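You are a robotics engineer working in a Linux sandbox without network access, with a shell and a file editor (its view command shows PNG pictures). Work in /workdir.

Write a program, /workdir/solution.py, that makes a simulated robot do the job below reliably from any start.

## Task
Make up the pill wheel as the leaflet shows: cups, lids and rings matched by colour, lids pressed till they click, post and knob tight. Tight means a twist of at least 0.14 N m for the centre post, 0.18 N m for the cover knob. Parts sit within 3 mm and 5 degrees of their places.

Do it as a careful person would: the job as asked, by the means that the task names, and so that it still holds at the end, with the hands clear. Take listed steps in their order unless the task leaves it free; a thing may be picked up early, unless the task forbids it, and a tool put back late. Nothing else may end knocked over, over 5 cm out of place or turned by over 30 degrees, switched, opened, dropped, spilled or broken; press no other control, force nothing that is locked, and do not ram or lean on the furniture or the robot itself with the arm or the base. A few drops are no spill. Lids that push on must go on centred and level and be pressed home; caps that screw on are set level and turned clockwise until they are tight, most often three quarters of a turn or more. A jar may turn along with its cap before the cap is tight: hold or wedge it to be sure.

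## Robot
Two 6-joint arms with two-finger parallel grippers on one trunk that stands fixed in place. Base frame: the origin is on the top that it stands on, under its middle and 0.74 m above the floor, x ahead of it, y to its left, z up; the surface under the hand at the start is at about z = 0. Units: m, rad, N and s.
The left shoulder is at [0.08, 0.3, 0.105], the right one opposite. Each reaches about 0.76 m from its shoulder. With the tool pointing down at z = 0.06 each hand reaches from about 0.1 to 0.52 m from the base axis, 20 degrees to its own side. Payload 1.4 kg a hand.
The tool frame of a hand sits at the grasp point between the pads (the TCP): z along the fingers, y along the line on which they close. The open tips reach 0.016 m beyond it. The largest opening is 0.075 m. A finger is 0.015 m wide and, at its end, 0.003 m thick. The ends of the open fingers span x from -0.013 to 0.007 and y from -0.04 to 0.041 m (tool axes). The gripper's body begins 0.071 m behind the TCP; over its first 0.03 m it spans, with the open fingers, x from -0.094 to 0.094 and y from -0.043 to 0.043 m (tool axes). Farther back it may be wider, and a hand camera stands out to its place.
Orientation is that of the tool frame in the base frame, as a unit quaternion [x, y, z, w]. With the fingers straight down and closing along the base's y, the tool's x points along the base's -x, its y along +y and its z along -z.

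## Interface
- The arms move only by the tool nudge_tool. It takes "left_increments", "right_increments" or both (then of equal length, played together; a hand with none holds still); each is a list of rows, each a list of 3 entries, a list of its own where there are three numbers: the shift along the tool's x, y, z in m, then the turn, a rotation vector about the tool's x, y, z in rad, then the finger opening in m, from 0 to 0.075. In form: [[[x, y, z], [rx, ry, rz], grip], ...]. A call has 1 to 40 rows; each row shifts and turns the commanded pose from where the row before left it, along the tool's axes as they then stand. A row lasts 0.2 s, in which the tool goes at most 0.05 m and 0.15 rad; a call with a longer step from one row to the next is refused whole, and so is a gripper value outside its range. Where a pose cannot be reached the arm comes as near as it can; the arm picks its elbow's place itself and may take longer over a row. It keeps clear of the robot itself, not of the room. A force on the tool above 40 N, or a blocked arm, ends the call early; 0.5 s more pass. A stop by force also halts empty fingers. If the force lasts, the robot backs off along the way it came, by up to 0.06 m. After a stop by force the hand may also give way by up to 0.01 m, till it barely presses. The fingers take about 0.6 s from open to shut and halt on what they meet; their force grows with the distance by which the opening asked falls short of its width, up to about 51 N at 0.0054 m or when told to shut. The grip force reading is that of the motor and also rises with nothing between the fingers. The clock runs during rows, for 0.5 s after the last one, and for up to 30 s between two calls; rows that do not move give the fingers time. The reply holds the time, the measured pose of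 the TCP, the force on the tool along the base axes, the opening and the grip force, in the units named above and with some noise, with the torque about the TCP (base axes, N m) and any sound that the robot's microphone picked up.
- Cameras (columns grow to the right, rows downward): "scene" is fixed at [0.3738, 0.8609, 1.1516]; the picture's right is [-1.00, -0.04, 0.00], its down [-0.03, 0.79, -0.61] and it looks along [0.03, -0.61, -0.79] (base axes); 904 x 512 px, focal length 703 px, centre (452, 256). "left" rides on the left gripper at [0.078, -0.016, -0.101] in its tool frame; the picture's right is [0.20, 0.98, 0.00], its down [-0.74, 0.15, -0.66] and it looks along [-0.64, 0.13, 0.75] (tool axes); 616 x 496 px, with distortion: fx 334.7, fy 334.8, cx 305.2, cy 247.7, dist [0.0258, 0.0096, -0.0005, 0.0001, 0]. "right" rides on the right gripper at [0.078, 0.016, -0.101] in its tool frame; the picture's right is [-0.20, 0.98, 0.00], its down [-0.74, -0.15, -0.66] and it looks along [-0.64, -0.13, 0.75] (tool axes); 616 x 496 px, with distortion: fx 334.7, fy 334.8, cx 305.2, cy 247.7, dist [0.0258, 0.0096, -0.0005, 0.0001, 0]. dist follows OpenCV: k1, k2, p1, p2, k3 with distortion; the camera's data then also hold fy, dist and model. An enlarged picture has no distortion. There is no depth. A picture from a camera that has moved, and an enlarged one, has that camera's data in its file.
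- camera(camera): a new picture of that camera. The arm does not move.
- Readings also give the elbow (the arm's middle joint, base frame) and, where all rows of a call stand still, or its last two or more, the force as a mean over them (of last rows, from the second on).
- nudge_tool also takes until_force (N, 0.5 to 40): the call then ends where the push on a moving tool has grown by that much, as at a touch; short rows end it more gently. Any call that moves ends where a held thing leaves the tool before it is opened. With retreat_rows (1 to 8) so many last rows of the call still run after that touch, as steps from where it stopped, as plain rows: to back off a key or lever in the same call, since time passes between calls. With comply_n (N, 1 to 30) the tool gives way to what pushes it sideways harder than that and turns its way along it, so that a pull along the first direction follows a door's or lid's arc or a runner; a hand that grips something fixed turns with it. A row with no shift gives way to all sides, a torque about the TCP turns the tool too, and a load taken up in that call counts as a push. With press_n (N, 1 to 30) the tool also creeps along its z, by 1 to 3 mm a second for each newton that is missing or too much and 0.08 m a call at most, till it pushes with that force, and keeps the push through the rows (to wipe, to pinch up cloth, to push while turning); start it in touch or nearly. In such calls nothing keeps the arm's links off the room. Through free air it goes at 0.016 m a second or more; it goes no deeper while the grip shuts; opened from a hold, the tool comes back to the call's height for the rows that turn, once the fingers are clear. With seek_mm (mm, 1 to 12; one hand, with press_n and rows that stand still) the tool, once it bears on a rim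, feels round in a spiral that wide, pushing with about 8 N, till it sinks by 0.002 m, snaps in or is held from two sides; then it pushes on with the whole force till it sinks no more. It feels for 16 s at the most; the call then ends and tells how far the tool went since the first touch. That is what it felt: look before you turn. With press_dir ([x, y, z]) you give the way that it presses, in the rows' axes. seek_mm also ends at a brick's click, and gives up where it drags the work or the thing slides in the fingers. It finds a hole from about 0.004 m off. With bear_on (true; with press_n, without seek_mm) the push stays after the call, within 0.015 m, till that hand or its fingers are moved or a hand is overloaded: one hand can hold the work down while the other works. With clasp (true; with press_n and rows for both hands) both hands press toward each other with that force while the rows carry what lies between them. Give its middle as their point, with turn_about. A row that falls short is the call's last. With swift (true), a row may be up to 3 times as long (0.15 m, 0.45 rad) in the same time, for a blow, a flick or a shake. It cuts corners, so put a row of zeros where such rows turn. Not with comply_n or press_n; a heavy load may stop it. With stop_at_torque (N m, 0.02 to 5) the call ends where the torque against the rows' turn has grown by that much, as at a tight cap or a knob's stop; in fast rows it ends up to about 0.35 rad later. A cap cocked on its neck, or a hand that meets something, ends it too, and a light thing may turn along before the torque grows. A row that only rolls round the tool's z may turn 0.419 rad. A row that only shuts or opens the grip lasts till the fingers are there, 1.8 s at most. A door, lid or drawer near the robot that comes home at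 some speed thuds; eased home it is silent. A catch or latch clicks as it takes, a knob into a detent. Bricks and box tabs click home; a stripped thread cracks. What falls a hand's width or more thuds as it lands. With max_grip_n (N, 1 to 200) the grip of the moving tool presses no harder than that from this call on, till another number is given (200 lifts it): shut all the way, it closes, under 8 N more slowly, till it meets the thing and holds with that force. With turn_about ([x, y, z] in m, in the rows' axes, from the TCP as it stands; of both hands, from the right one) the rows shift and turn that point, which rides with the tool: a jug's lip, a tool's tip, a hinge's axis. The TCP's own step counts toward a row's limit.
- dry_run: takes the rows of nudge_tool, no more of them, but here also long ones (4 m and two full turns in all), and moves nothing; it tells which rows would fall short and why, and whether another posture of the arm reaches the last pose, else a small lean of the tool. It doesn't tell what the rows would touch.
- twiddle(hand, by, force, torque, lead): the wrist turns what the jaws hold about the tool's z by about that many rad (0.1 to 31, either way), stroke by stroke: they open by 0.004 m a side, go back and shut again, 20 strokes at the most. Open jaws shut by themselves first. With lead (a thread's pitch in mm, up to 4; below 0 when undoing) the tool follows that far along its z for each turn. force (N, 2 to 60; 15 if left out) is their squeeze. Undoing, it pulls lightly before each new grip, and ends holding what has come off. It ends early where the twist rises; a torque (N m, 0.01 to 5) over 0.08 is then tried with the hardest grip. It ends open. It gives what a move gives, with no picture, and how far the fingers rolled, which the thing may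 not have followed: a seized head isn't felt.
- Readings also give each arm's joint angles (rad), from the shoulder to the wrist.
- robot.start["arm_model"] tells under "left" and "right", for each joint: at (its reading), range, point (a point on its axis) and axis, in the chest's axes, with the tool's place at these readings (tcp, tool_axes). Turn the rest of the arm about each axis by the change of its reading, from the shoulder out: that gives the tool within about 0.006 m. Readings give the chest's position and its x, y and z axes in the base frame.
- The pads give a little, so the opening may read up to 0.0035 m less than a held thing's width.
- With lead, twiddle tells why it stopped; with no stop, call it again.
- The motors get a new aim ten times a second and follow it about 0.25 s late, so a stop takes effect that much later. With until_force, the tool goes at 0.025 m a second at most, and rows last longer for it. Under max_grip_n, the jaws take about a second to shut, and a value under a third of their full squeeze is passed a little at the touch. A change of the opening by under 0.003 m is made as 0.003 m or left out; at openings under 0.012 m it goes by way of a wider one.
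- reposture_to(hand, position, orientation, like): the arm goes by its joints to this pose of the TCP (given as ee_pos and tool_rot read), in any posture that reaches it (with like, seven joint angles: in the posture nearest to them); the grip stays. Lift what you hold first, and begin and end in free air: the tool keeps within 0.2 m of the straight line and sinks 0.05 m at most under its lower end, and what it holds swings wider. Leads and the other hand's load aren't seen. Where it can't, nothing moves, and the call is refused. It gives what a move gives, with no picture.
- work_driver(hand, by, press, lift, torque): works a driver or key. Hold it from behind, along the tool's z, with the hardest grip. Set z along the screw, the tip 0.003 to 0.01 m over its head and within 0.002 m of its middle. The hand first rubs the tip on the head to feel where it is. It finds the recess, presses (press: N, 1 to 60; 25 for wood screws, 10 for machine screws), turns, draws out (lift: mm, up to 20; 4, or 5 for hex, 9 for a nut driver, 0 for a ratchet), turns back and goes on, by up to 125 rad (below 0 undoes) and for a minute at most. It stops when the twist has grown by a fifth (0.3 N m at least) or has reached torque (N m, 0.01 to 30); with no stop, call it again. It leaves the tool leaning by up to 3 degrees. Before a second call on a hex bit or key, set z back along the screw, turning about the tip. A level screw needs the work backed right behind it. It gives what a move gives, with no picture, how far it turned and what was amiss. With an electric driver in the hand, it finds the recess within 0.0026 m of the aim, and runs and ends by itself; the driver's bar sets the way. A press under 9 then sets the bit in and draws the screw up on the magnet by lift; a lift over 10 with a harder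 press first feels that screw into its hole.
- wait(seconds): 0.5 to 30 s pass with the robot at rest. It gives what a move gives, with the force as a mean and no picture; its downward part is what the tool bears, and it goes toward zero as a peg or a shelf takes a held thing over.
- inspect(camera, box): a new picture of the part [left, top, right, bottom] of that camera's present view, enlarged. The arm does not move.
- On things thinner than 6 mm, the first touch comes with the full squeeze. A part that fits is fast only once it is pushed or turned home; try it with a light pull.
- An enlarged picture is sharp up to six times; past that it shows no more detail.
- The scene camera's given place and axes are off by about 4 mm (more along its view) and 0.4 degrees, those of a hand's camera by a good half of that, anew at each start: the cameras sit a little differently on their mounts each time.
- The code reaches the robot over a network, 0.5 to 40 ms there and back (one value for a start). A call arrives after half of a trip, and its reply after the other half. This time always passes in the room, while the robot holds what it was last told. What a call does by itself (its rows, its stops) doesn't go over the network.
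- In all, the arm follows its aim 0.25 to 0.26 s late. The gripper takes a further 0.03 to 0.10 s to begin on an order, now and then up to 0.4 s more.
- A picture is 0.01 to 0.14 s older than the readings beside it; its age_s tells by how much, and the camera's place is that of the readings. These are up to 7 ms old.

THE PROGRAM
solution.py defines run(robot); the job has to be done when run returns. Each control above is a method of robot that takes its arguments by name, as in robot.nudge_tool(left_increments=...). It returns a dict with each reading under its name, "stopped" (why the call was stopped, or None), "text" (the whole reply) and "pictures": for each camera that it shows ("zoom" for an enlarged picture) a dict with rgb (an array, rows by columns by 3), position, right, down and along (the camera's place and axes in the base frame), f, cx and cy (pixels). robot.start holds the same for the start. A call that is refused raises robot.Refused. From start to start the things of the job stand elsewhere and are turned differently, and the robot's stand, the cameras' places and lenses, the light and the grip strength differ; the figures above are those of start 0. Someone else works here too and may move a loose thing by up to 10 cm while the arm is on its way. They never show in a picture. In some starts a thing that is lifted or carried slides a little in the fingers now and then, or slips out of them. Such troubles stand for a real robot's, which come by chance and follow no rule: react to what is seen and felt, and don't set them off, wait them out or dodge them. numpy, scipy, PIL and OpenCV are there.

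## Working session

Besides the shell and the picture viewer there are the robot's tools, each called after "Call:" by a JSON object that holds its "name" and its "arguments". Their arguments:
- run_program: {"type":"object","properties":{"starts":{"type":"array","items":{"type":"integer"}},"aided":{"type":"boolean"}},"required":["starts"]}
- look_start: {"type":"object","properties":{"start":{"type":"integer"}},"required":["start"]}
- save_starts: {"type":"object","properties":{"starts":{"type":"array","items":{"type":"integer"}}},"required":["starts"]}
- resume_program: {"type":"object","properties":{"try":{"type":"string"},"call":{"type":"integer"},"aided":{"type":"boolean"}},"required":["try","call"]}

Start 0 reads:
time_s: 0.0
left_ee_pos: [0.3983, 0.2961, 0.1239]
left_tool_rot: [-0.001, 1.0, -0.004, -0.008]
left_contact_force: [0.4, -0.8, 0.3]
left_ft_torque: [-0.01, 0.01, 0.01]
left_opening: 0.075
left_grip_force: 0.0
left_joint angles: [0.007, 0.45, 0.0, 1.279, 1.429, 1.564, 0.009]
left_elbow: [0.1949, 0.299, 0.343]
right_ee_pos: [0.2992, -0.2431, 0.1262]
right_tool_rot: [0.011, 1.0, -0.003, -0.01]
right_contact_force: [0.1, -0.5, -0.5]
right_ft_torque: [0.03, 0.01, -0.01]
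right_opening: 0.075
right_grip_force: 0.1
right_joint angles: [0.195, 0.084, 0.0, 1.738, 1.344, 1.573, 0.218]
right_elbow: [0.101, -0.292, 0.368]
chest position: [-0.0001, 0.0, 0.1049]
chest axes: [[1.0, 0.0, 0.0], [0.0, 1.0, 0.0], [0.0, 0.0, 1.0]]
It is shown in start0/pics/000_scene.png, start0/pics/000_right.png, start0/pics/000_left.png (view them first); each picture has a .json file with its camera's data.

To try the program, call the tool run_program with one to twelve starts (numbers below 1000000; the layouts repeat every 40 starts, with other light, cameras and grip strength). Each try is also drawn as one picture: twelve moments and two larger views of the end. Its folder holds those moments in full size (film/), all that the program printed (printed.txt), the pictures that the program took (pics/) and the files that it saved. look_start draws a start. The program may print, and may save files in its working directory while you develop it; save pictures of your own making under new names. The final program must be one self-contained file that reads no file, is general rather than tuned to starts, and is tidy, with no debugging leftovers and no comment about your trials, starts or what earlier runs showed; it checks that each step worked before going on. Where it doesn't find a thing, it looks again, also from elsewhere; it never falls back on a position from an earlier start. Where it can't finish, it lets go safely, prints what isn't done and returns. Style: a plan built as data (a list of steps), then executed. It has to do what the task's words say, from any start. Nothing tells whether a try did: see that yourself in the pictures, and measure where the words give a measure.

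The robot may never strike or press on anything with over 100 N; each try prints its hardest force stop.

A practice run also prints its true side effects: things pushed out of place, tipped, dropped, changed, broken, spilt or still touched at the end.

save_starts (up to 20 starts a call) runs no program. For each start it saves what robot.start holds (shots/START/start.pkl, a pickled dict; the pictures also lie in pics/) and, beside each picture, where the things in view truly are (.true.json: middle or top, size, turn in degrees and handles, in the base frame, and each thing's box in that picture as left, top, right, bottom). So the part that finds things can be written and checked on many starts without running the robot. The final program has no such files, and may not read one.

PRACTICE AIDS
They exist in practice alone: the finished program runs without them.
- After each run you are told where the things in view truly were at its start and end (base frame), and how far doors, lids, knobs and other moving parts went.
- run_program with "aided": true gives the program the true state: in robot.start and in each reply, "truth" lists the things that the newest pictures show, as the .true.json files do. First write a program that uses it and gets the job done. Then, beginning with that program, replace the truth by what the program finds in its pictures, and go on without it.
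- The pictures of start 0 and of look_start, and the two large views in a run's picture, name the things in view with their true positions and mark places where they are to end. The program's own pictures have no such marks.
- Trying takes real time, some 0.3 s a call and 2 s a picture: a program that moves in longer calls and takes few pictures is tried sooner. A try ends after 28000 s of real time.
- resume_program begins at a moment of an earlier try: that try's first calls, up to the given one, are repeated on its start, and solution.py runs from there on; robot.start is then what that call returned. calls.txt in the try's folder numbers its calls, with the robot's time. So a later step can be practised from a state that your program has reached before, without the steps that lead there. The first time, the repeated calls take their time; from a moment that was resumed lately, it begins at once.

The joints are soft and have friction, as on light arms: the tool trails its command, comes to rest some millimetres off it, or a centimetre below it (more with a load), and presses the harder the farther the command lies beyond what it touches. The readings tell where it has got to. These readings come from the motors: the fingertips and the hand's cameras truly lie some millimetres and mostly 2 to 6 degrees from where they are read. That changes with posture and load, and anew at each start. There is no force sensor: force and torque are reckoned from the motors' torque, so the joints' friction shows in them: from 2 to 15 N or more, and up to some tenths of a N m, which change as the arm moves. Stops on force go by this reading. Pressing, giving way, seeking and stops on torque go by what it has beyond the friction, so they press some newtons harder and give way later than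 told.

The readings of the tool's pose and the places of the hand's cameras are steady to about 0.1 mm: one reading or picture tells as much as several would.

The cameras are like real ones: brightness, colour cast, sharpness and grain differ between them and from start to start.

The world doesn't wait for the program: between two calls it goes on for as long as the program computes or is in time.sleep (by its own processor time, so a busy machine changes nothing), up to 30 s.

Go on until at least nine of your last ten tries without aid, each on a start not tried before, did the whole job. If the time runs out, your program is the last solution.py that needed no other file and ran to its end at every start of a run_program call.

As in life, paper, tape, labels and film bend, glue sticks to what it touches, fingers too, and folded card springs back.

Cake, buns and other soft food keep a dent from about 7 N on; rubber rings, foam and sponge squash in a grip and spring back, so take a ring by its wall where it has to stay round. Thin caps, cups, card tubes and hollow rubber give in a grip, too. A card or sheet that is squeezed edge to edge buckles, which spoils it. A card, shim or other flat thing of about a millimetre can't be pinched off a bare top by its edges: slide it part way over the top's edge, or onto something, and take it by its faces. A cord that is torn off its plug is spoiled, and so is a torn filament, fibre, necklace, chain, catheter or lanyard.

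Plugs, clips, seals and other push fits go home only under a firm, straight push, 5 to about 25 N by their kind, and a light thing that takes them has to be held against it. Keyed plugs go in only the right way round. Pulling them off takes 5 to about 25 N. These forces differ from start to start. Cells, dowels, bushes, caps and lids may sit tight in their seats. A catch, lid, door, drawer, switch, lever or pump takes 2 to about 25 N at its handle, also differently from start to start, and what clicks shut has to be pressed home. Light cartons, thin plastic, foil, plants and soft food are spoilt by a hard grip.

```bash
cd /workdir; ls -laR . | head -50; cat start0/pics/*.json; nproc; free -g; python3 -c "import sys, numpy, scipy, cv2, PIL; print(sys.version, numpy.__version__, scipy.__version__, cv2.__version__, PIL.__version__)"
```

```text
.:
total 16
drwxr-xr-x  4 agent agent 4096 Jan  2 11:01 .
drwxr-xr-x 22 root  root  4096 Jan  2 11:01 ..
drwxr-xr-x  2 agent agent 4096 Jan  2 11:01 pics
drwxr-xr-x  3 agent agent 4096 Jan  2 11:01 start0

./pics:
total 8
drwxr-xr-x 2 agent agent 4096 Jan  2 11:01 .
drwxr-xr-x 4 agent agent 4096 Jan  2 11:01 ..

./start0:
total 12
drwxr-xr-x 3 agent agent 4096 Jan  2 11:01 .
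drwxr-xr-x 4 agent agent 4096 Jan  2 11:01 ..
drwxr-xr-x 2 agent agent 4096 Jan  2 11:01 pics

./start0/pics:
total 1612
drwxr-xr-x 2 agent agent   4096 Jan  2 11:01 .
drwxr-xr-x 3 agent agent   4096 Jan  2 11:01 ..
-rw-r--r-- 1 agent agent    275 Jan  1  1970 000_left.json
-rw-r--r-- 1 agent agent 429782 Jan  1  1970 000_left.png
-rw-r--r-- 1 agent agent    278 Jan  1  1970 000_right.json
-rw-r--r-- 1 agent agent 375542 Jan  1  1970 000_right.png
-rw-r--r-- 1 agent agent    198 Jan  1  1970 000_scene.json
-rw-r--r-- 1 agent agent 820856 Jan  1  1970 000_scene.png
{"position": [0.3211, 0.2811, 0.2261], "right": [-0.2051, 0.9788, -0.0027], "down": [0.7482, 0.1585, 0.6443], "along": [0.631, 0.1302, -0.7647], "f": 334.7, "cx": 305.2, "cy": 247.7, "fy": 334.8, "dist": [0.0258, 0.0096, -0.0005, 0.0001, 0], "model": "radial", "age_s": 0.08}{"position": [0.2231, -0.2248, 0.2273], "right": [0.2233, 0.9747, -0.0089], "down": [0.7488, -0.1657, 0.6418], "along": [0.624, -0.1499, -0.7669], "f": 334.7, "cx": 305.2, "cy": 247.7, "fy": 334.8, "dist": [0.0258, 0.0096, -0.0005, 0.0001, 0], "model": "radial", "age_s": 0.063}{"position": [0.3738, 0.8609, 1.1516], "right": [-0.9991, -0.0421, 0.0], "down": [-0.0335, 0.7937, -0.6074], "along": [0.0256, -0.6068, -0.7944], "f": 703.4, "cx": 452.0, "cy": 256.0, "age_s": 0.08}2
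               total        used        free      shared  buff/cache   available
Mem:               3           0           3           0           0           3
Swap:              0           0           0
3.13.15 (main, Aug  5 2026, 12:25:43) [GCC 15.3.0] 2.3.5 1.16.1 4.12.0 12.3.0
```

View /workdir/start0/pics/000_scene.png

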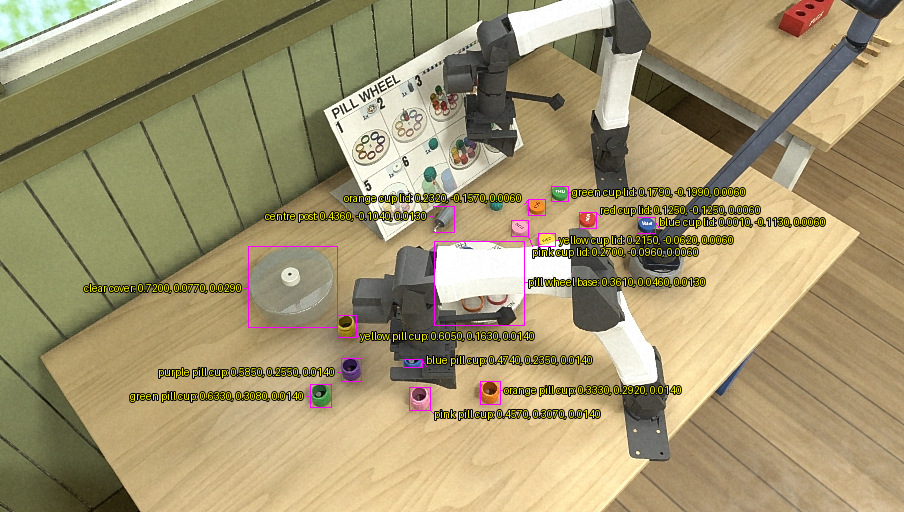

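View /workdir/start0/pics/000_right.png

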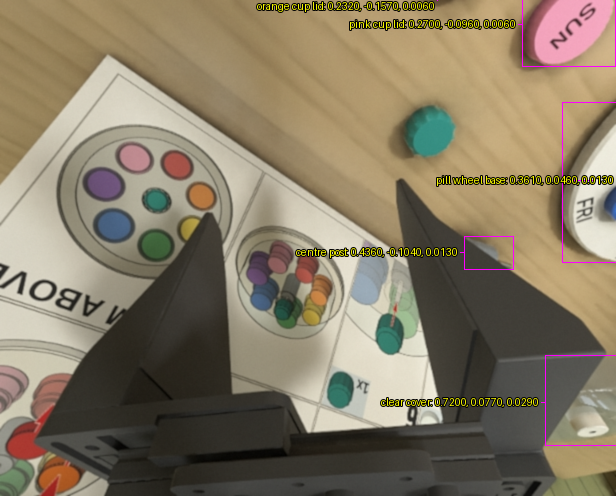

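View /workdir/start0/pics/000_left.png

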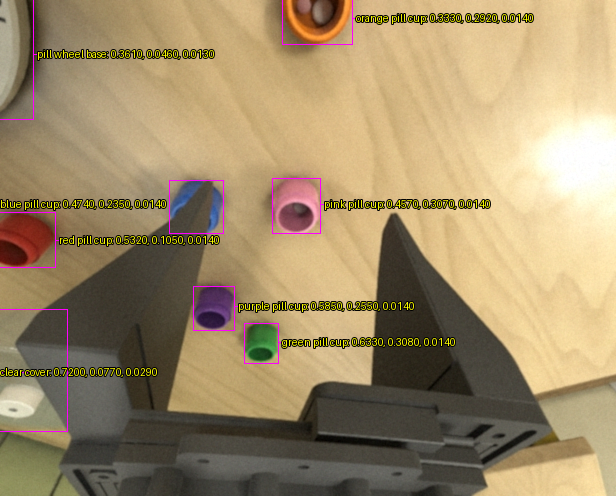

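Call:
{"name": "save_starts", "arguments": {"starts": [0,1,2,3,4,5,6,7,8,9,10,11,12,13,14,15,16,17,18,19]}}

```text
shots/0: start.pkl, pics/000_scene.true.json, pics/000_right.true.json, pics/000_left.true.json
shots/1: start.pkl, pics/000_scene.true.json, pics/000_right.true.json, pics/000_left.true.json
shots/2: start.pkl, pics/000_scene.true.json, pics/000_right.true.json, pics/000_left.true.json
shots/3: start.pkl, pics/000_scene.true.json, pics/000_right.true.json, pics/000_left.true.json
shots/4: start.pkl, pics/000_scene.true.json, pics/000_right.true.json, pics/000_left.true.json
shots/5: start.pkl, pics/000_scene.true.json, pics/000_right.true.json, pics/000_left.true.json
shots/6: start.pkl, pics/000_scene.true.json, pics/000_right.true.json, pics/000_left.true.json
shots/7: start.pkl, pics/000_scene.true.json, pics/000_right.true.json, pics/000_left.true.json
shots/8: start.pkl, pics/000_scene.true.json, pics/000_right.true.json, pics/000_left.true.json
shots/9: start.pkl, pics/000_scene.true.json, pics/000_right.true.json, pics/000_left.true.json
shots/10: start.pkl, pics/000_scene.true.json, pics/000_right.true.json, pics/000_left.true.json
shots/11: start.pkl, pics/000_scene.true.json, pics/000_right.true.json, pics/000_left.true.json
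shots/12: start.pkl, pics/000_scene.true.json, pics/000_right.true.json, pics/000_left.true.json
shots/13: start.pkl, pics/000_scene.true.json, pics/000_right.true.json, pics/000_left.true.json
shots/14: start.pkl, pics/000_scene.true.json, pics/000_right.true.json, pics/000_left.true.json
shots/15: start.pkl, pics/000_scene.true.json, pics/000_right.true.json, pics/000_left.true.json
shots/16: start.pkl, pics/000_scene.true.json, pics/000_right.true.json, pics/000_left.true.json
shots/17: start.pkl, pics/000_scene.true.json, pics/000_right.true.json, pics/000_left.true.json
shots/18: start.pkl, pics/000_scene.true.json, pics/000_right.true.json, pics/000_left.true.json
shots/19: start.pkl, pics/000_scene.true.json, pics/000_right.true.json, pics/000_left.true.json
```

```bash
cd /workdir; ls -R shots/0; cat shots/0/pics/000_scene.true.json; echo; python3 -c "
import pickle
s=pickle.load(open('shots/0/start.pkl','rb'))
for k,v in s.items():
    if k=='pictures':
        for c,p in v.items():
            print(c,{a:(b if a!='rgb' else b.shape) for a,b in p.items()})
    else: print(k,repr(v))
"
```

```text
shots/0:
pics
start.pkl

shots/0/pics:
000_left.json
000_left.png
000_left.true.json
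000_right.json
000_right.png
000_right.true.json
000_scene.json
000_scene.png
000_scene.true.json
{"time_s": 0.0, "things": [{"name": "pill wheel base", "centre": [0.361, 0.046, 0.013], "size": [0.2, 0.2, 0.025], "yaw": -134.0, "tilt": 0, "foot_top_z": [0.0, 0.025], "box": [434, 241, 524, 325]}, {"name": "red pill cup", "centre": [0.532, 0.105, 0.014], "size": [0.035, 0.035, 0.028], "yaw": -10.0, "tilt": 0, "foot_top_z": [0.0, 0.028]}, {"name": "orange pill cup", "centre": [0.333, 0.292, 0.014], "size": [0.035, 0.035, 0.028], "yaw": -5.0, "tilt": 0, "foot_top_z": [0.0, 0.028], "box": [480, 381, 500, 404]}, {"name": "yellow pill cup", "centre": [0.605, 0.163, 0.014], "size": [0.035, 0.035, 0.028], "yaw": 164.0, "tilt": 0, "foot_top_z": [0.0, 0.028], "box": [337, 315, 356, 337]}, {"name": "green pill cup", "centre": [0.633, 0.308, 0.014], "size": [0.035, 0.035, 0.028], "yaw": 148.0, "tilt": 0, "foot_top_z": [0.0, 0.028], "box": [310, 384, 331, 407]}, {"name": "blue pill cup", "centre": [0.474, 0.235, 0.014], "size": [0.035, 0.035, 0.028], "yaw": -65.0, "tilt": 0, "foot_top_z": [0.0, 0.028], "box": [403, 359, 422, 367]}, {"name": "purple pill cup", "centre": [0.585, 0.255, 0.014], "size": [0.035, 0.035, 0.028], "yaw": 137.0, "tilt": 0, "foot_top_z": [0.0, 0.028], "box": [341, 358, 361, 381]}, {"name": "pink pill cup", "centre": [0.457, 0.307, 0.014], "size": [0.035, 0.035, 0.028], "yaw": -65.0, "tilt": 0, "foot_top_z": [0.0, 0.028], "box": [409, 387, 430, 410]}, {"name": "clear cover", "centre": [0.72, 0.077, 0.029], "size": [0.169, 0.169, 0.057], "yaw": -127.0, "tilt": 0, "foot_top_z": [0.0, 0.057], "box": [248, 246, 337, 327]}, {"name": "red cup lid", "centre": [0.125, -0.125, 0.006], "size": [0.036, 0.036, 0.011], "yaw": 78.0, "tilt": 0, "foot_top_z": [0.0, 0.011], "box":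 [579, 212, 596, 228]}, {"name": "orange cup lid", "centre": [0.232, -0.157, 0.006], "size": [0.036, 0.036, 0.011], "yaw": -112.0, "tilt": 0, "foot_top_z": [0.0, 0.011], "box": [528, 199, 545, 215]}, {"name": "yellow cup lid", "centre": [0.215, -0.062, 0.006], "size": [0.036, 0.036, 0.011], "yaw": -154.0, "tilt": 0, "foot_top_z": [0.0, 0.011], "box": [538, 233, 555, 246]}, {"name": "green cup lid", "centre": [0.179, -0.199, 0.006], "size": [0.036, 0.036, 0.011], "yaw": 177.0, "tilt": 0, "foot_top_z": [0.0, 0.011], "box": [551, 186, 568, 201]}, {"name": "blue cup lid", "centre": [0.001, -0.113, 0.006], "size": [0.036, 0.036, 0.011], "yaw": -1.0, "tilt": 0, "foot_top_z": [0.0, 0.011], "box": [637, 217, 655, 233]}, {"name": "pink cup lid", "centre": [0.27, -0.096, 0.006], "size": [0.036, 0.036, 0.011], "yaw": -39.0, "tilt": 0, "foot_top_z": [0.0, 0.011], "box": [511, 220, 528, 236]}, {"name": "centre post", "centre": [0.436, -0.104, 0.013], "size": [0.026, 0.026, 0.068], "yaw": 63.0, "tilt": 90, "foot_top_z": [0.0, 0.026], "box": [433, 206, 454, 232]}]}
stopped None
text 'time_s: 0.0\nleft_ee_pos: [0.3983, 0.2961, 0.1239]\nleft_tool_rot: [-0.001, 1.0, -0.004, -0.008]\nleft_contact_force: [0.4, -0.8, 0.3]\nleft_ft_torque: [-0.01, 0.01, 0.01]\nleft_opening: 0.075\nleft_grip_force: 0.0\nleft_joint angles: [0.007, 0.45, 0.0, 1.279, 1.429, 1.564, 0.009]\nleft_elbow: [0.1949, 0.299, 0.343]\nright_ee_pos: [0.2992, -0.2431, 0.1262]\nright_tool_rot: [0.011, 1.0, -0.003, -0.01]\nright_contact_force: [0.1, -0.5, -0.5]\nright_ft_torque: [0.03, 0.01, -0.01]\nright_opening: 0.075\nright_grip_force: 0.1\nright_joint angles: [0.195, 0.084, 0.0, 1.738, 1.344, 1.573, 0.218]\nright_elbow: [0.101, -0.292, 0.368]\nchest position: [-0.0001, 0.0, 0.1049]\nchest axes: [[1.0, 0.0, 0.0], [0.0, 1.0,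 0.0], [0.0, 0.0, 1.0]]'
time_s 0.0
left_ee_pos [0.3983, 0.2961, 0.1239]
left_tool_rot [-0.001, 1.0, -0.004, -0.008]
left_contact_force [0.4, -0.8, 0.3]
left_ft_torque [-0.01, 0.01, 0.01]
left_opening 0.075
left_grip_force 0.0
left_joint angles [0.007, 0.45, 0.0, 1.279, 1.429, 1.564, 0.009]
left_elbow [0.1949, 0.299, 0.343]
right_ee_pos [0.2992, -0.2431, 0.1262]
right_tool_rot [0.011, 1.0, -0.003, -0.01]
right_contact_force [0.1, -0.5, -0.5]
right_ft_torque [0.03, 0.01, -0.01]
right_opening 0.075
right_grip_force 0.1
right_joint angles [0.195, 0.084, 0.0, 1.738, 1.344, 1.573, 0.218]
right_elbow [0.101, -0.292, 0.368]
chest position [-0.0001, 0.0, 0.1049]
chest axes [[1.0, 0.0, 0.0], [0.0, 1.0, 0.0], [0.0, 0.0, 1.0]]
scene {'position': array([0.3738, 0.8609, 1.1516]), 'right': array([-0.9991, -0.0421,  0.    ]), 'down': array([-0.0335,  0.7937, -0.6074]), 'along': array([ 0.0256, -0.6068, -0.7944]), 'f': 703.4, 'cx': 452.0, 'cy': 256.0, 'age_s': 0.08, 'rgb': (512, 904, 3)}
right {'position': array([ 0.2231, -0.2248,  0.2273]), 'right': array([ 0.2233,  0.9747, -0.0089]), 'down': array([ 0.7488, -0.1657,  0.6418]), 'along': array([ 0.624 , -0.1499, -0.7669]), 'f': 334.7, 'cx': 305.2, 'cy': 247.7, 'fy': 334.8, 'dist': array([ 0.0258,  0.0096, -0.0005,  0.0001,  0.    ]), 'model': 'radial', 'age_s': 0.063, 'rgb': (496, 616, 3)}
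left {'position': array([0.3211, 0.2811, 0.2261]), 'right': array([-0.2051,  0.9788, -0.0027]), 'down': array([0.7482, 0.1585, 0.6443]), 'along': array([ 0.631 ,  0.1302, -0.7647]), 'f': 334.7, 'cx': 305.2, 'cy': 247.7, 'fy': 334.8, 'dist': array([ 0.0258,  0.0096, -0.0005,  0.0001,  0.    ]), 'model': 'radial', 'age_s': 0.08, 'rgb': (496, 616, 3)}
arm_model {'left': {'at': [0.00681, 0.45012, 0.0, 1.27845, 1.42873, 1.56382, 0.00838], 'range': [[-2.58309, 3.01942], [-1.53589, 2.05949], [0.0, 0.0], [0.03491, 3.05433], [-1.53589, 1.53589], [0.03491, 3.10669], [-2.05949, 2.05949]], 'point': [[0.06, 0.3, -0.0409], [0.08, 0.2998, 0.0], [0.08, 0.2998, 0.0], [0.1949, 0.299, 0.2377], [0.4462, 0.2973, 0.2585], [0.4846, 0.2971, 0.1839], [0.4445, 0.2971, 0.1492]], 'axis': [[0.0, 0.0, -1.0], [0.0069, 1.0, 0.0], [0.0, 0.0, 0.0], [0.0069, 1.0, 0.0], [0.0069, 1.0, 0.0], [0.9999, -0.0069, -0.0158], [0.0159, 0.0069, 0.9999]], 'slides': [False, False, False, False, False, False, False], 'tcp': [0.3984, 0.2961, 0.0189], 'tool_axes': [[-0.9999, -0.0015, 0.0159], [-0.0016, 1.0, -0.0069], [-0.0159, -0.0069, -0.9999]]}, 'right': {'at': [0.19583, 0.08308, 0.0, 1.738, 1.34303, 1.57202, 0.21729], 'range': [[-2.58309, 3.01942], [-1.53589, 2.05949], [0.0, 0.0], [0.03491, 3.05433], [-1.53589, 1.53589], [0.03491, 3.10669], [-2.05949, 2.05949]], 'point': [[0.06, -0.3, -0.0409], [0.0796, -0.2961, 0.0], [0.0796, -0.2961, 0.0], [0.1011, -0.2918, 0.2631], [0.3485, -0.2428, 0.2606], [0.3856, -0.2354, 0.1857], [0.3461, -0.2433, 0.1513]], 'axis': [[0.0, 0.0, 1.0], [-0.1945, 0.9809, 0.0], [0.0, 0.0, 0.0], [-0.1945, 0.9809, 0.0], [-0.1945, 0.9809, 0.0], [-0.9807, -0.1945, 0.0225], [-0.0219, -0.0056, -0.9997]], 'slides': [False, False, False, False, False, False, False], 'tcp': [0.2993, -0.2431, 0.0213], 'tool_axes':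 [[-0.9995, 0.0216, 0.0217], [0.0214, 0.9998, -0.0061], [-0.0219, -0.0056, -0.9997]]}}
```

View /workdir/shots/0/pics/000_scene.png

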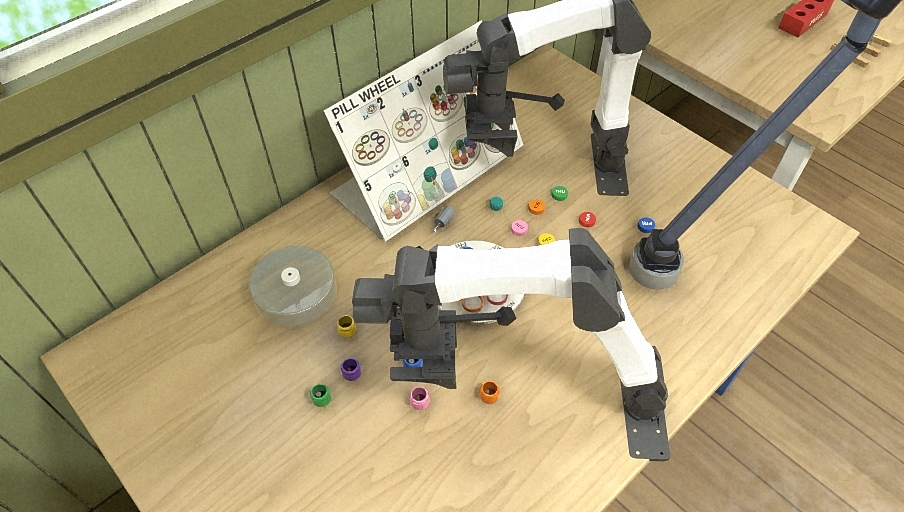

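```bash
cd /workdir; mkdir -p view; python3 -c "
from PIL import Image
for g in range(3):
    W=Image.new('RGB',(904*2,512*3))
    for i in range(6):
        s=1+g*6+i
        W.paste(Image.open(f'shots/{s}/pics/000_scene.png'),((i%2)*904,(i//2)*512))
    W.save(f'view/m{g}.png')
"
python3 - <<'E'
import json,glob
for s in range(20):
    T={}
    for c in ['scene','left','right']:
        for t in json.load(open(f'/workdir/shots/{s}/pics/000_{c}.true.json'))['things']:
            T[t['name']]=t
    print(s, '; '.join(f"{n.replace(' pill cup','C').replace(' cup lid','L')} {t['centre'][0]:.2f},{t['centre'][1]:.2f}" + (f" sz{t['size']} yaw{t['yaw']} tilt{t['tilt']}" if ('cup' not in n) else '') for n,t in T.items()))
E
```

```text
0 pill wheel base 0.36,0.05 sz[0.2, 0.2, 0.025] yaw-134.0 tilt0; redC 0.53,0.10; orangeC 0.33,0.29; yellowC 0.60,0.16; greenC 0.63,0.31; blueC 0.47,0.23; purpleC 0.58,0.26; pinkC 0.46,0.31; clear cover 0.72,0.08 sz[0.169, 0.169, 0.057] yaw-127.0 tilt0; redL 0.12,-0.12; orangeL 0.23,-0.16; yellowL 0.21,-0.06; greenL 0.18,-0.20; blueL 0.00,-0.11; pinkL 0.27,-0.10; centre post 0.44,-0.10 sz[0.026, 0.026, 0.068] yaw63.0 tilt90
1 pill wheel base 0.36,0.15 sz[0.2, 0.2, 0.025] yaw-90.0 tilt0; redC 0.50,0.26; orangeC 0.25,0.39; yellowC 0.35,0.51; greenC 0.35,0.37; purpleC 0.43,0.41; pinkC 0.40,0.49; clear cover 0.59,0.44 sz[0.169, 0.169, 0.057] yaw53.0 tilt0; redL 0.26,-0.13; orangeL 0.45,-0.18; yellowL 0.13,0.09; greenL 0.45,-0.27; blueL 0.19,-0.15; purpleL 0.26,-0.02; centre post 0.44,0.02 sz[0.026, 0.026, 0.068] yaw0.0 tilt90; cover knob 0.47,-0.08 sz[0.03, 0.03, 0.018] yaw-26.0 tilt0
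2 pill wheel base 0.40,0.17 sz[0.2, 0.2, 0.025] yaw-135.0 tilt0; redC 0.55,0.26; orangeC 0.45,0.40; yellowC 0.60,0.43; greenC 0.69,0.40; blueC 0.38,0.36; purpleC 0.62,0.35; pinkC 0.54,0.34; clear cover 0.71,0.23 sz[0.169, 0.169, 0.057] yaw-37.0 tilt0; redL 0.25,-0.10; orangeL 0.17,-0.06; yellowL 0.24,0.24; greenL 0.20,-0.22; blueL 0.11,0.03; purpleL 0.24,-0.01; pinkL 0.33,0.04
3 pill wheel base 0.29,0.06 sz[0.2, 0.2, 0.025] yaw-139.0 tilt0; redC 0.44,0.13; yellowC 0.57,0.33; greenC 0.41,0.30; blueC 0.37,0.20; purpleC 0.49,0.23; pinkC 0.50,0.30; clear cover 0.64,0.15 sz[0.169, 0.169, 0.057] yaw-161.0 tilt0; redL -0.04,-0.10; orangeL 0.19,-0.17; yellowL 0.06,-0.09; greenL 0.00,-0.18; blueL -0.04,-0.27; purpleL 0.14,-0.20; pinkL 0.12,-0.03; centre post 0.25,-0.12 sz[0.026, 0.026, 0.068] yaw-48.0 tilt90
4 pill wheel base 0.38,0.10 sz[0.2, 0.2, 0.025] yaw-132.0 tilt0; redC 0.51,0.18; orangeC 0.55,0.29; yellowC 0.59,0.35; blueC 0.44,0.28; purpleC 0.64,0.21; clear cover 0.75,0.10 sz[0.169, 0.169, 0.057] yaw-133.0 tilt0; redL 0.24,-0.06; orangeL 0.26,-0.17; yellowL 0.27,-0.00; greenL 0.19,-0.14; blueL 0.11,0.02; purpleL 0.19,0.15; pinkL 0.33,-0.05; centre post 0.44,-0.07 sz[0.026, 0.026, 0.068] yaw172.0 tilt90; cover knob 0.33,-0.12 sz[0.03, 0.03, 0.018] yaw-138.0 tilt0
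5 pill wheel base 0.40,0.16 sz[0.2, 0.2, 0.025] yaw-129.0 tilt0; redC 0.57,0.22; orangeC 0.55,0.32; yellowC 0.74,0.31; greenC 0.69,0.43; blueC 0.33,0.31; purpleC 0.64,0.31; pinkC 0.46,0.42; clear cover 0.78,0.13 sz[0.169, 0.169, 0.057] yaw10.0 tilt0; redL 0.24,-0.10; orangeL 0.33,-0.10; yellowL 0.32,0.03; greenL 0.13,-0.18; blueL 0.10,-0.02; purpleL 0.20,0.01; pinkL 0.30,-0.03
6 pill wheel base 0.24,0.10 sz[0.2, 0.2, 0.025] yaw-3.0 tilt0; redC 0.45,0.17; yellowC 0.41,0.43; greenC 0.22,0.48; blueC 0.27,0.28; purpleC 0.32,0.35; pinkC 0.16,0.40; clear cover 0.60,0.34 sz[0.169, 0.169, 0.057] yaw-168.0 tilt0; redL 0.28,-0.13; orangeL 0.45,-0.07; yellowL 0.28,-0.04; greenL 0.34,-0.29; blueL 0.32,-0.21; purpleL 0.11,-0.09; pinkL 0.38,-0.06; centre post 0.48,-0.01 sz[0.026, 0.026, 0.068] yaw8.0 tilt90
7 pill wheel base 0.41,0.15 sz[0.2, 0.2, 0.025] yaw-140.0 tilt0; redC 0.62,0.12; orangeC 0.59,0.21; yellowC 0.70,0.33; greenC 0.65,0.37; blueC 0.35,0.39; purpleC 0.50,0.28; pinkC 0.57,0.41; clear cover 0.76,0.18 sz[0.169, 0.169, 0.057] yaw31.0 tilt0; redL 0.17,-0.06; orangeL 0.26,-0.08; yellowL 0.32,0.02; greenL 0.27,-0.17; blueL 0.16,-0.15; purpleL 0.24,0.06; pinkL 0.35,-0.10
8 pill wheel base 0.36,0.12 sz[0.2, 0.2, 0.025] yaw85.0 tilt0; redC 0.51,0.22; orangeC 0.16,0.33; yellowC 0.43,0.55; greenC 0.26,0.58; blueC 0.41,0.28; purpleC 0.46,0.36; pinkC 0.29,0.48; clear cover 0.61,0.41 sz[0.169, 0.169, 0.057] yaw-95.0 tilt0; redL 0.37,-0.18; orangeL 0.42,-0.10; yellowL 0.18,-0.03; greenL 0.45,-0.22; blueL 0.18,-0.23; purpleL 0.27,-0.08; pinkL 0.35,-0.03
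9 pill wheel base 0.33,0.34 sz[0.2, 0.2, 0.025] yaw2.0 tilt0; redC 0.38,0.50; orangeC 0.18,0.54; yellowC 0.50,0.71; greenC 0.35,0.67; blueC 0.32,0.53; purpleC 0.39,0.60; pinkC 0.19,0.67; clear cover 0.58,0.54 sz[0.169, 0.169, 0.057] yaw-124.0 tilt0; redL 0.20,0.14; orangeL 0.36,0.10; yellowL 0.16,0.26; greenL 0.39,0.01; blueL 0.11,-0.02; purpleL 0.29,0.20; pinkL 0.38,0.16
10 pill wheel base 0.26,0.28 sz[0.2, 0.2, 0.025] yaw85.0 tilt0; redC 0.39,0.48; orangeC 0.11,0.42; yellowC 0.31,0.59; greenC 0.35,0.69; blueC 0.21,0.47; pinkC 0.19,0.57; clear cover 0.56,0.52 sz[0.169, 0.169, 0.057] yaw16.0 tilt0; redL 0.22,0.01; orangeL 0.33,0.05; yellowL 0.29,0.13; greenL 0.32,-0.04; blueL 0.15,-0.02; purpleL 0.22,0.10; pinkL 0.35,0.11; centre post 0.44,0.25 sz[0.026, 0.026, 0.068] yaw-41.0 tilt90
11 pill wheel base 0.29,0.15 sz[0.2, 0.2, 0.025] yaw43.0 tilt0; redC 0.54,0.09; orangeC 0.39,0.27; yellowC 0.64,0.34; greenC 0.56,0.40; purpleC 0.60,0.23; pinkC 0.52,0.29; clear cover 0.73,0.08 sz[0.169, 0.169, 0.057] yaw-124.0 tilt0; orangeL 0.18,-0.14; greenL 0.17,-0.23; blueL -0.00,-0.16; purpleL 0.09,0.05; pinkL 0.24,-0.10; centre post 0.38,-0.12 sz[0.026, 0.026, 0.068] yaw179.0 tilt90; cover knob 0.26,-0.16 sz[0.03, 0.03, 0.018] yaw43.0 tilt0; leaflet 0.47,-0.26 sz[0.42, 0.193, 0.265] yaw-134.0 tilt0
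12 pill wheel base 0.36,0.08 sz[0.2, 0.2, 0.025] yaw-90.0 tilt0; redC 0.47,0.24; yellowC 0.44,0.43; greenC 0.24,0.46; blueC 0.33,0.28; purpleC 0.43,0.30; pinkC 0.33,0.40; clear cover 0.60,0.31 sz[0.169, 0.169, 0.057] yaw91.0 tilt0; redL 0.20,-0.22; orangeL 0.34,-0.24; yellowL 0.26,-0.08; greenL 0.53,-0.25; blueL 0.25,-0.28; purpleL 0.37,-0.08; pinkL 0.30,-0.18; centre post 0.49,-0.07 sz[0.026, 0.026, 0.068] yaw-102.0 tilt90
13 pill wheel base 0.35,0.22 sz[0.2, 0.2, 0.025] yaw45.0 tilt0; redC 0.48,0.12; orangeC 0.55,0.23; yellowC 0.61,0.34; greenC 0.63,0.49; blueC 0.42,0.35; purpleC 0.51,0.33; pinkC 0.50,0.51; clear cover 0.75,0.16 sz[0.169, 0.169, 0.057] yaw-117.0 tilt0; redL 0.14,-0.05; orangeL 0.24,-0.03; yellowL 0.26,0.06; greenL 0.18,-0.12; blueL 0.19,-0.24; purpleL 0.13,0.14; pinkL 0.38,-0.02
14 pill wheel base 0.41,0.09 sz[0.2, 0.2, 0.025] yaw-50.0 tilt0; redC 0.53,0.22; orangeC 0.37,0.36; yellowC 0.51,0.33; greenC 0.61,0.37; blueC 0.23,0.31; purpleC 0.44,0.31; pinkC 0.43,0.46; clear cover 0.69,0.16 sz[0.169, 0.169, 0.057] yaw152.0 tilt0; redL 0.05,0.10; orangeL 0.22,-0.10; yellowL 0.23,0.06; greenL 0.13,-0.04; blueL 0.03,-0.16; purpleL 0.15,0.16; pinkL 0.32,-0.04
15 pill wheel base 0.44,0.11 sz[0.2, 0.2, 0.025] yaw-134.0 tilt0; redC 0.57,0.23; orangeC 0.61,0.34; yellowC 0.71,0.37; greenC 0.49,0.49; blueC 0.37,0.32; purpleC 0.64,0.28; pinkC 0.49,0.31; clear cover 0.78,0.18 sz[0.169, 0.169, 0.057] yaw-1.0 tilt0; redL 0.13,0.00; orangeL 0.24,-0.14; yellowL 0.29,0.01; greenL 0.18,-0.06; blueL 0.13,-0.17; purpleL 0.14,0.13; pinkL 0.34,-0.02
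16 pill wheel base 0.30,0.26 sz[0.2, 0.2, 0.025] yaw-89.0 tilt0; redC 0.22,0.40; orangeC 0.16,0.49; yellowC 0.38,0.57; greenC 0.21,0.67; blueC 0.37,0.42; purpleC 0.31,0.42; pinkC 0.31,0.48; clear cover 0.54,0.51 sz[0.169, 0.169, 0.057] yaw-173.0 tilt0; redL 0.20,0.07; orangeL 0.47,-0.05; yellowL 0.25,0.12; greenL 0.39,-0.01; blueL 0.30,-0.19; purpleL 0.27,0.01; pinkL 0.39,0.08
17 pill wheel base 0.30,0.16 sz[0.2, 0.2, 0.025] yaw-131.0 tilt0; redC 0.52,0.08; orangeC 0.52,0.30; yellowC 0.65,0.34; greenC 0.73,0.33; blueC 0.39,0.27; purpleC 0.61,0.23; pinkC 0.57,0.17; clear cover 0.74,0.11 sz[0.169, 0.169, 0.057] yaw-7.0 tilt0; redL 0.17,-0.02; orangeL 0.30,-0.07; yellowL 0.21,0.03; greenL 0.24,-0.14; blueL 0.06,0.07; purpleL 0.10,-0.00; pinkL 0.26,-0.03
18 pill wheel base 0.29,0.14 sz[0.2, 0.2, 0.025] yaw-178.0 tilt0; redC 0.42,0.31; orangeC 0.27,0.43; yellowC 0.46,0.51; greenC 0.16,0.50; blueC 0.21,0.29; purpleC 0.31,0.34; pinkC 0.33,0.46; clear cover 0.62,0.33 sz[0.169, 0.169, 0.057] yaw85.0 tilt0; redL 0.27,-0.15; orangeL 0.37,-0.17; yellowL 0.24,0.00; greenL 0.48,-0.25; blueL 0.17,-0.25; centre post 0.46,0.08 sz[0.026, 0.026, 0.068] yaw66.0 tilt90; cover knob 0.51,-0.12 sz[0.03, 0.03, 0.018] yaw-40.0 tilt0
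19 pill wheel base 0.30,0.25 sz[0.2, 0.2, 0.025] yaw-95.0 tilt0; redC 0.17,0.40; orangeC 0.17,0.53; yellowC 0.31,0.65; greenC 0.11,0.53; blueC 0.30,0.40; purpleC 0.37,0.44; pinkC 0.26,0.48; clear cover 0.54,0.50 sz[0.169, 0.169, 0.057] yaw-40.0 tilt0; redL 0.09,-0.04; orangeL 0.21,-0.06; yellowL 0.12,0.22; greenL 0.31,-0.02; blueL 0.07,-0.13; purpleL 0.10,0.13; pinkL 0.22,0.09
```

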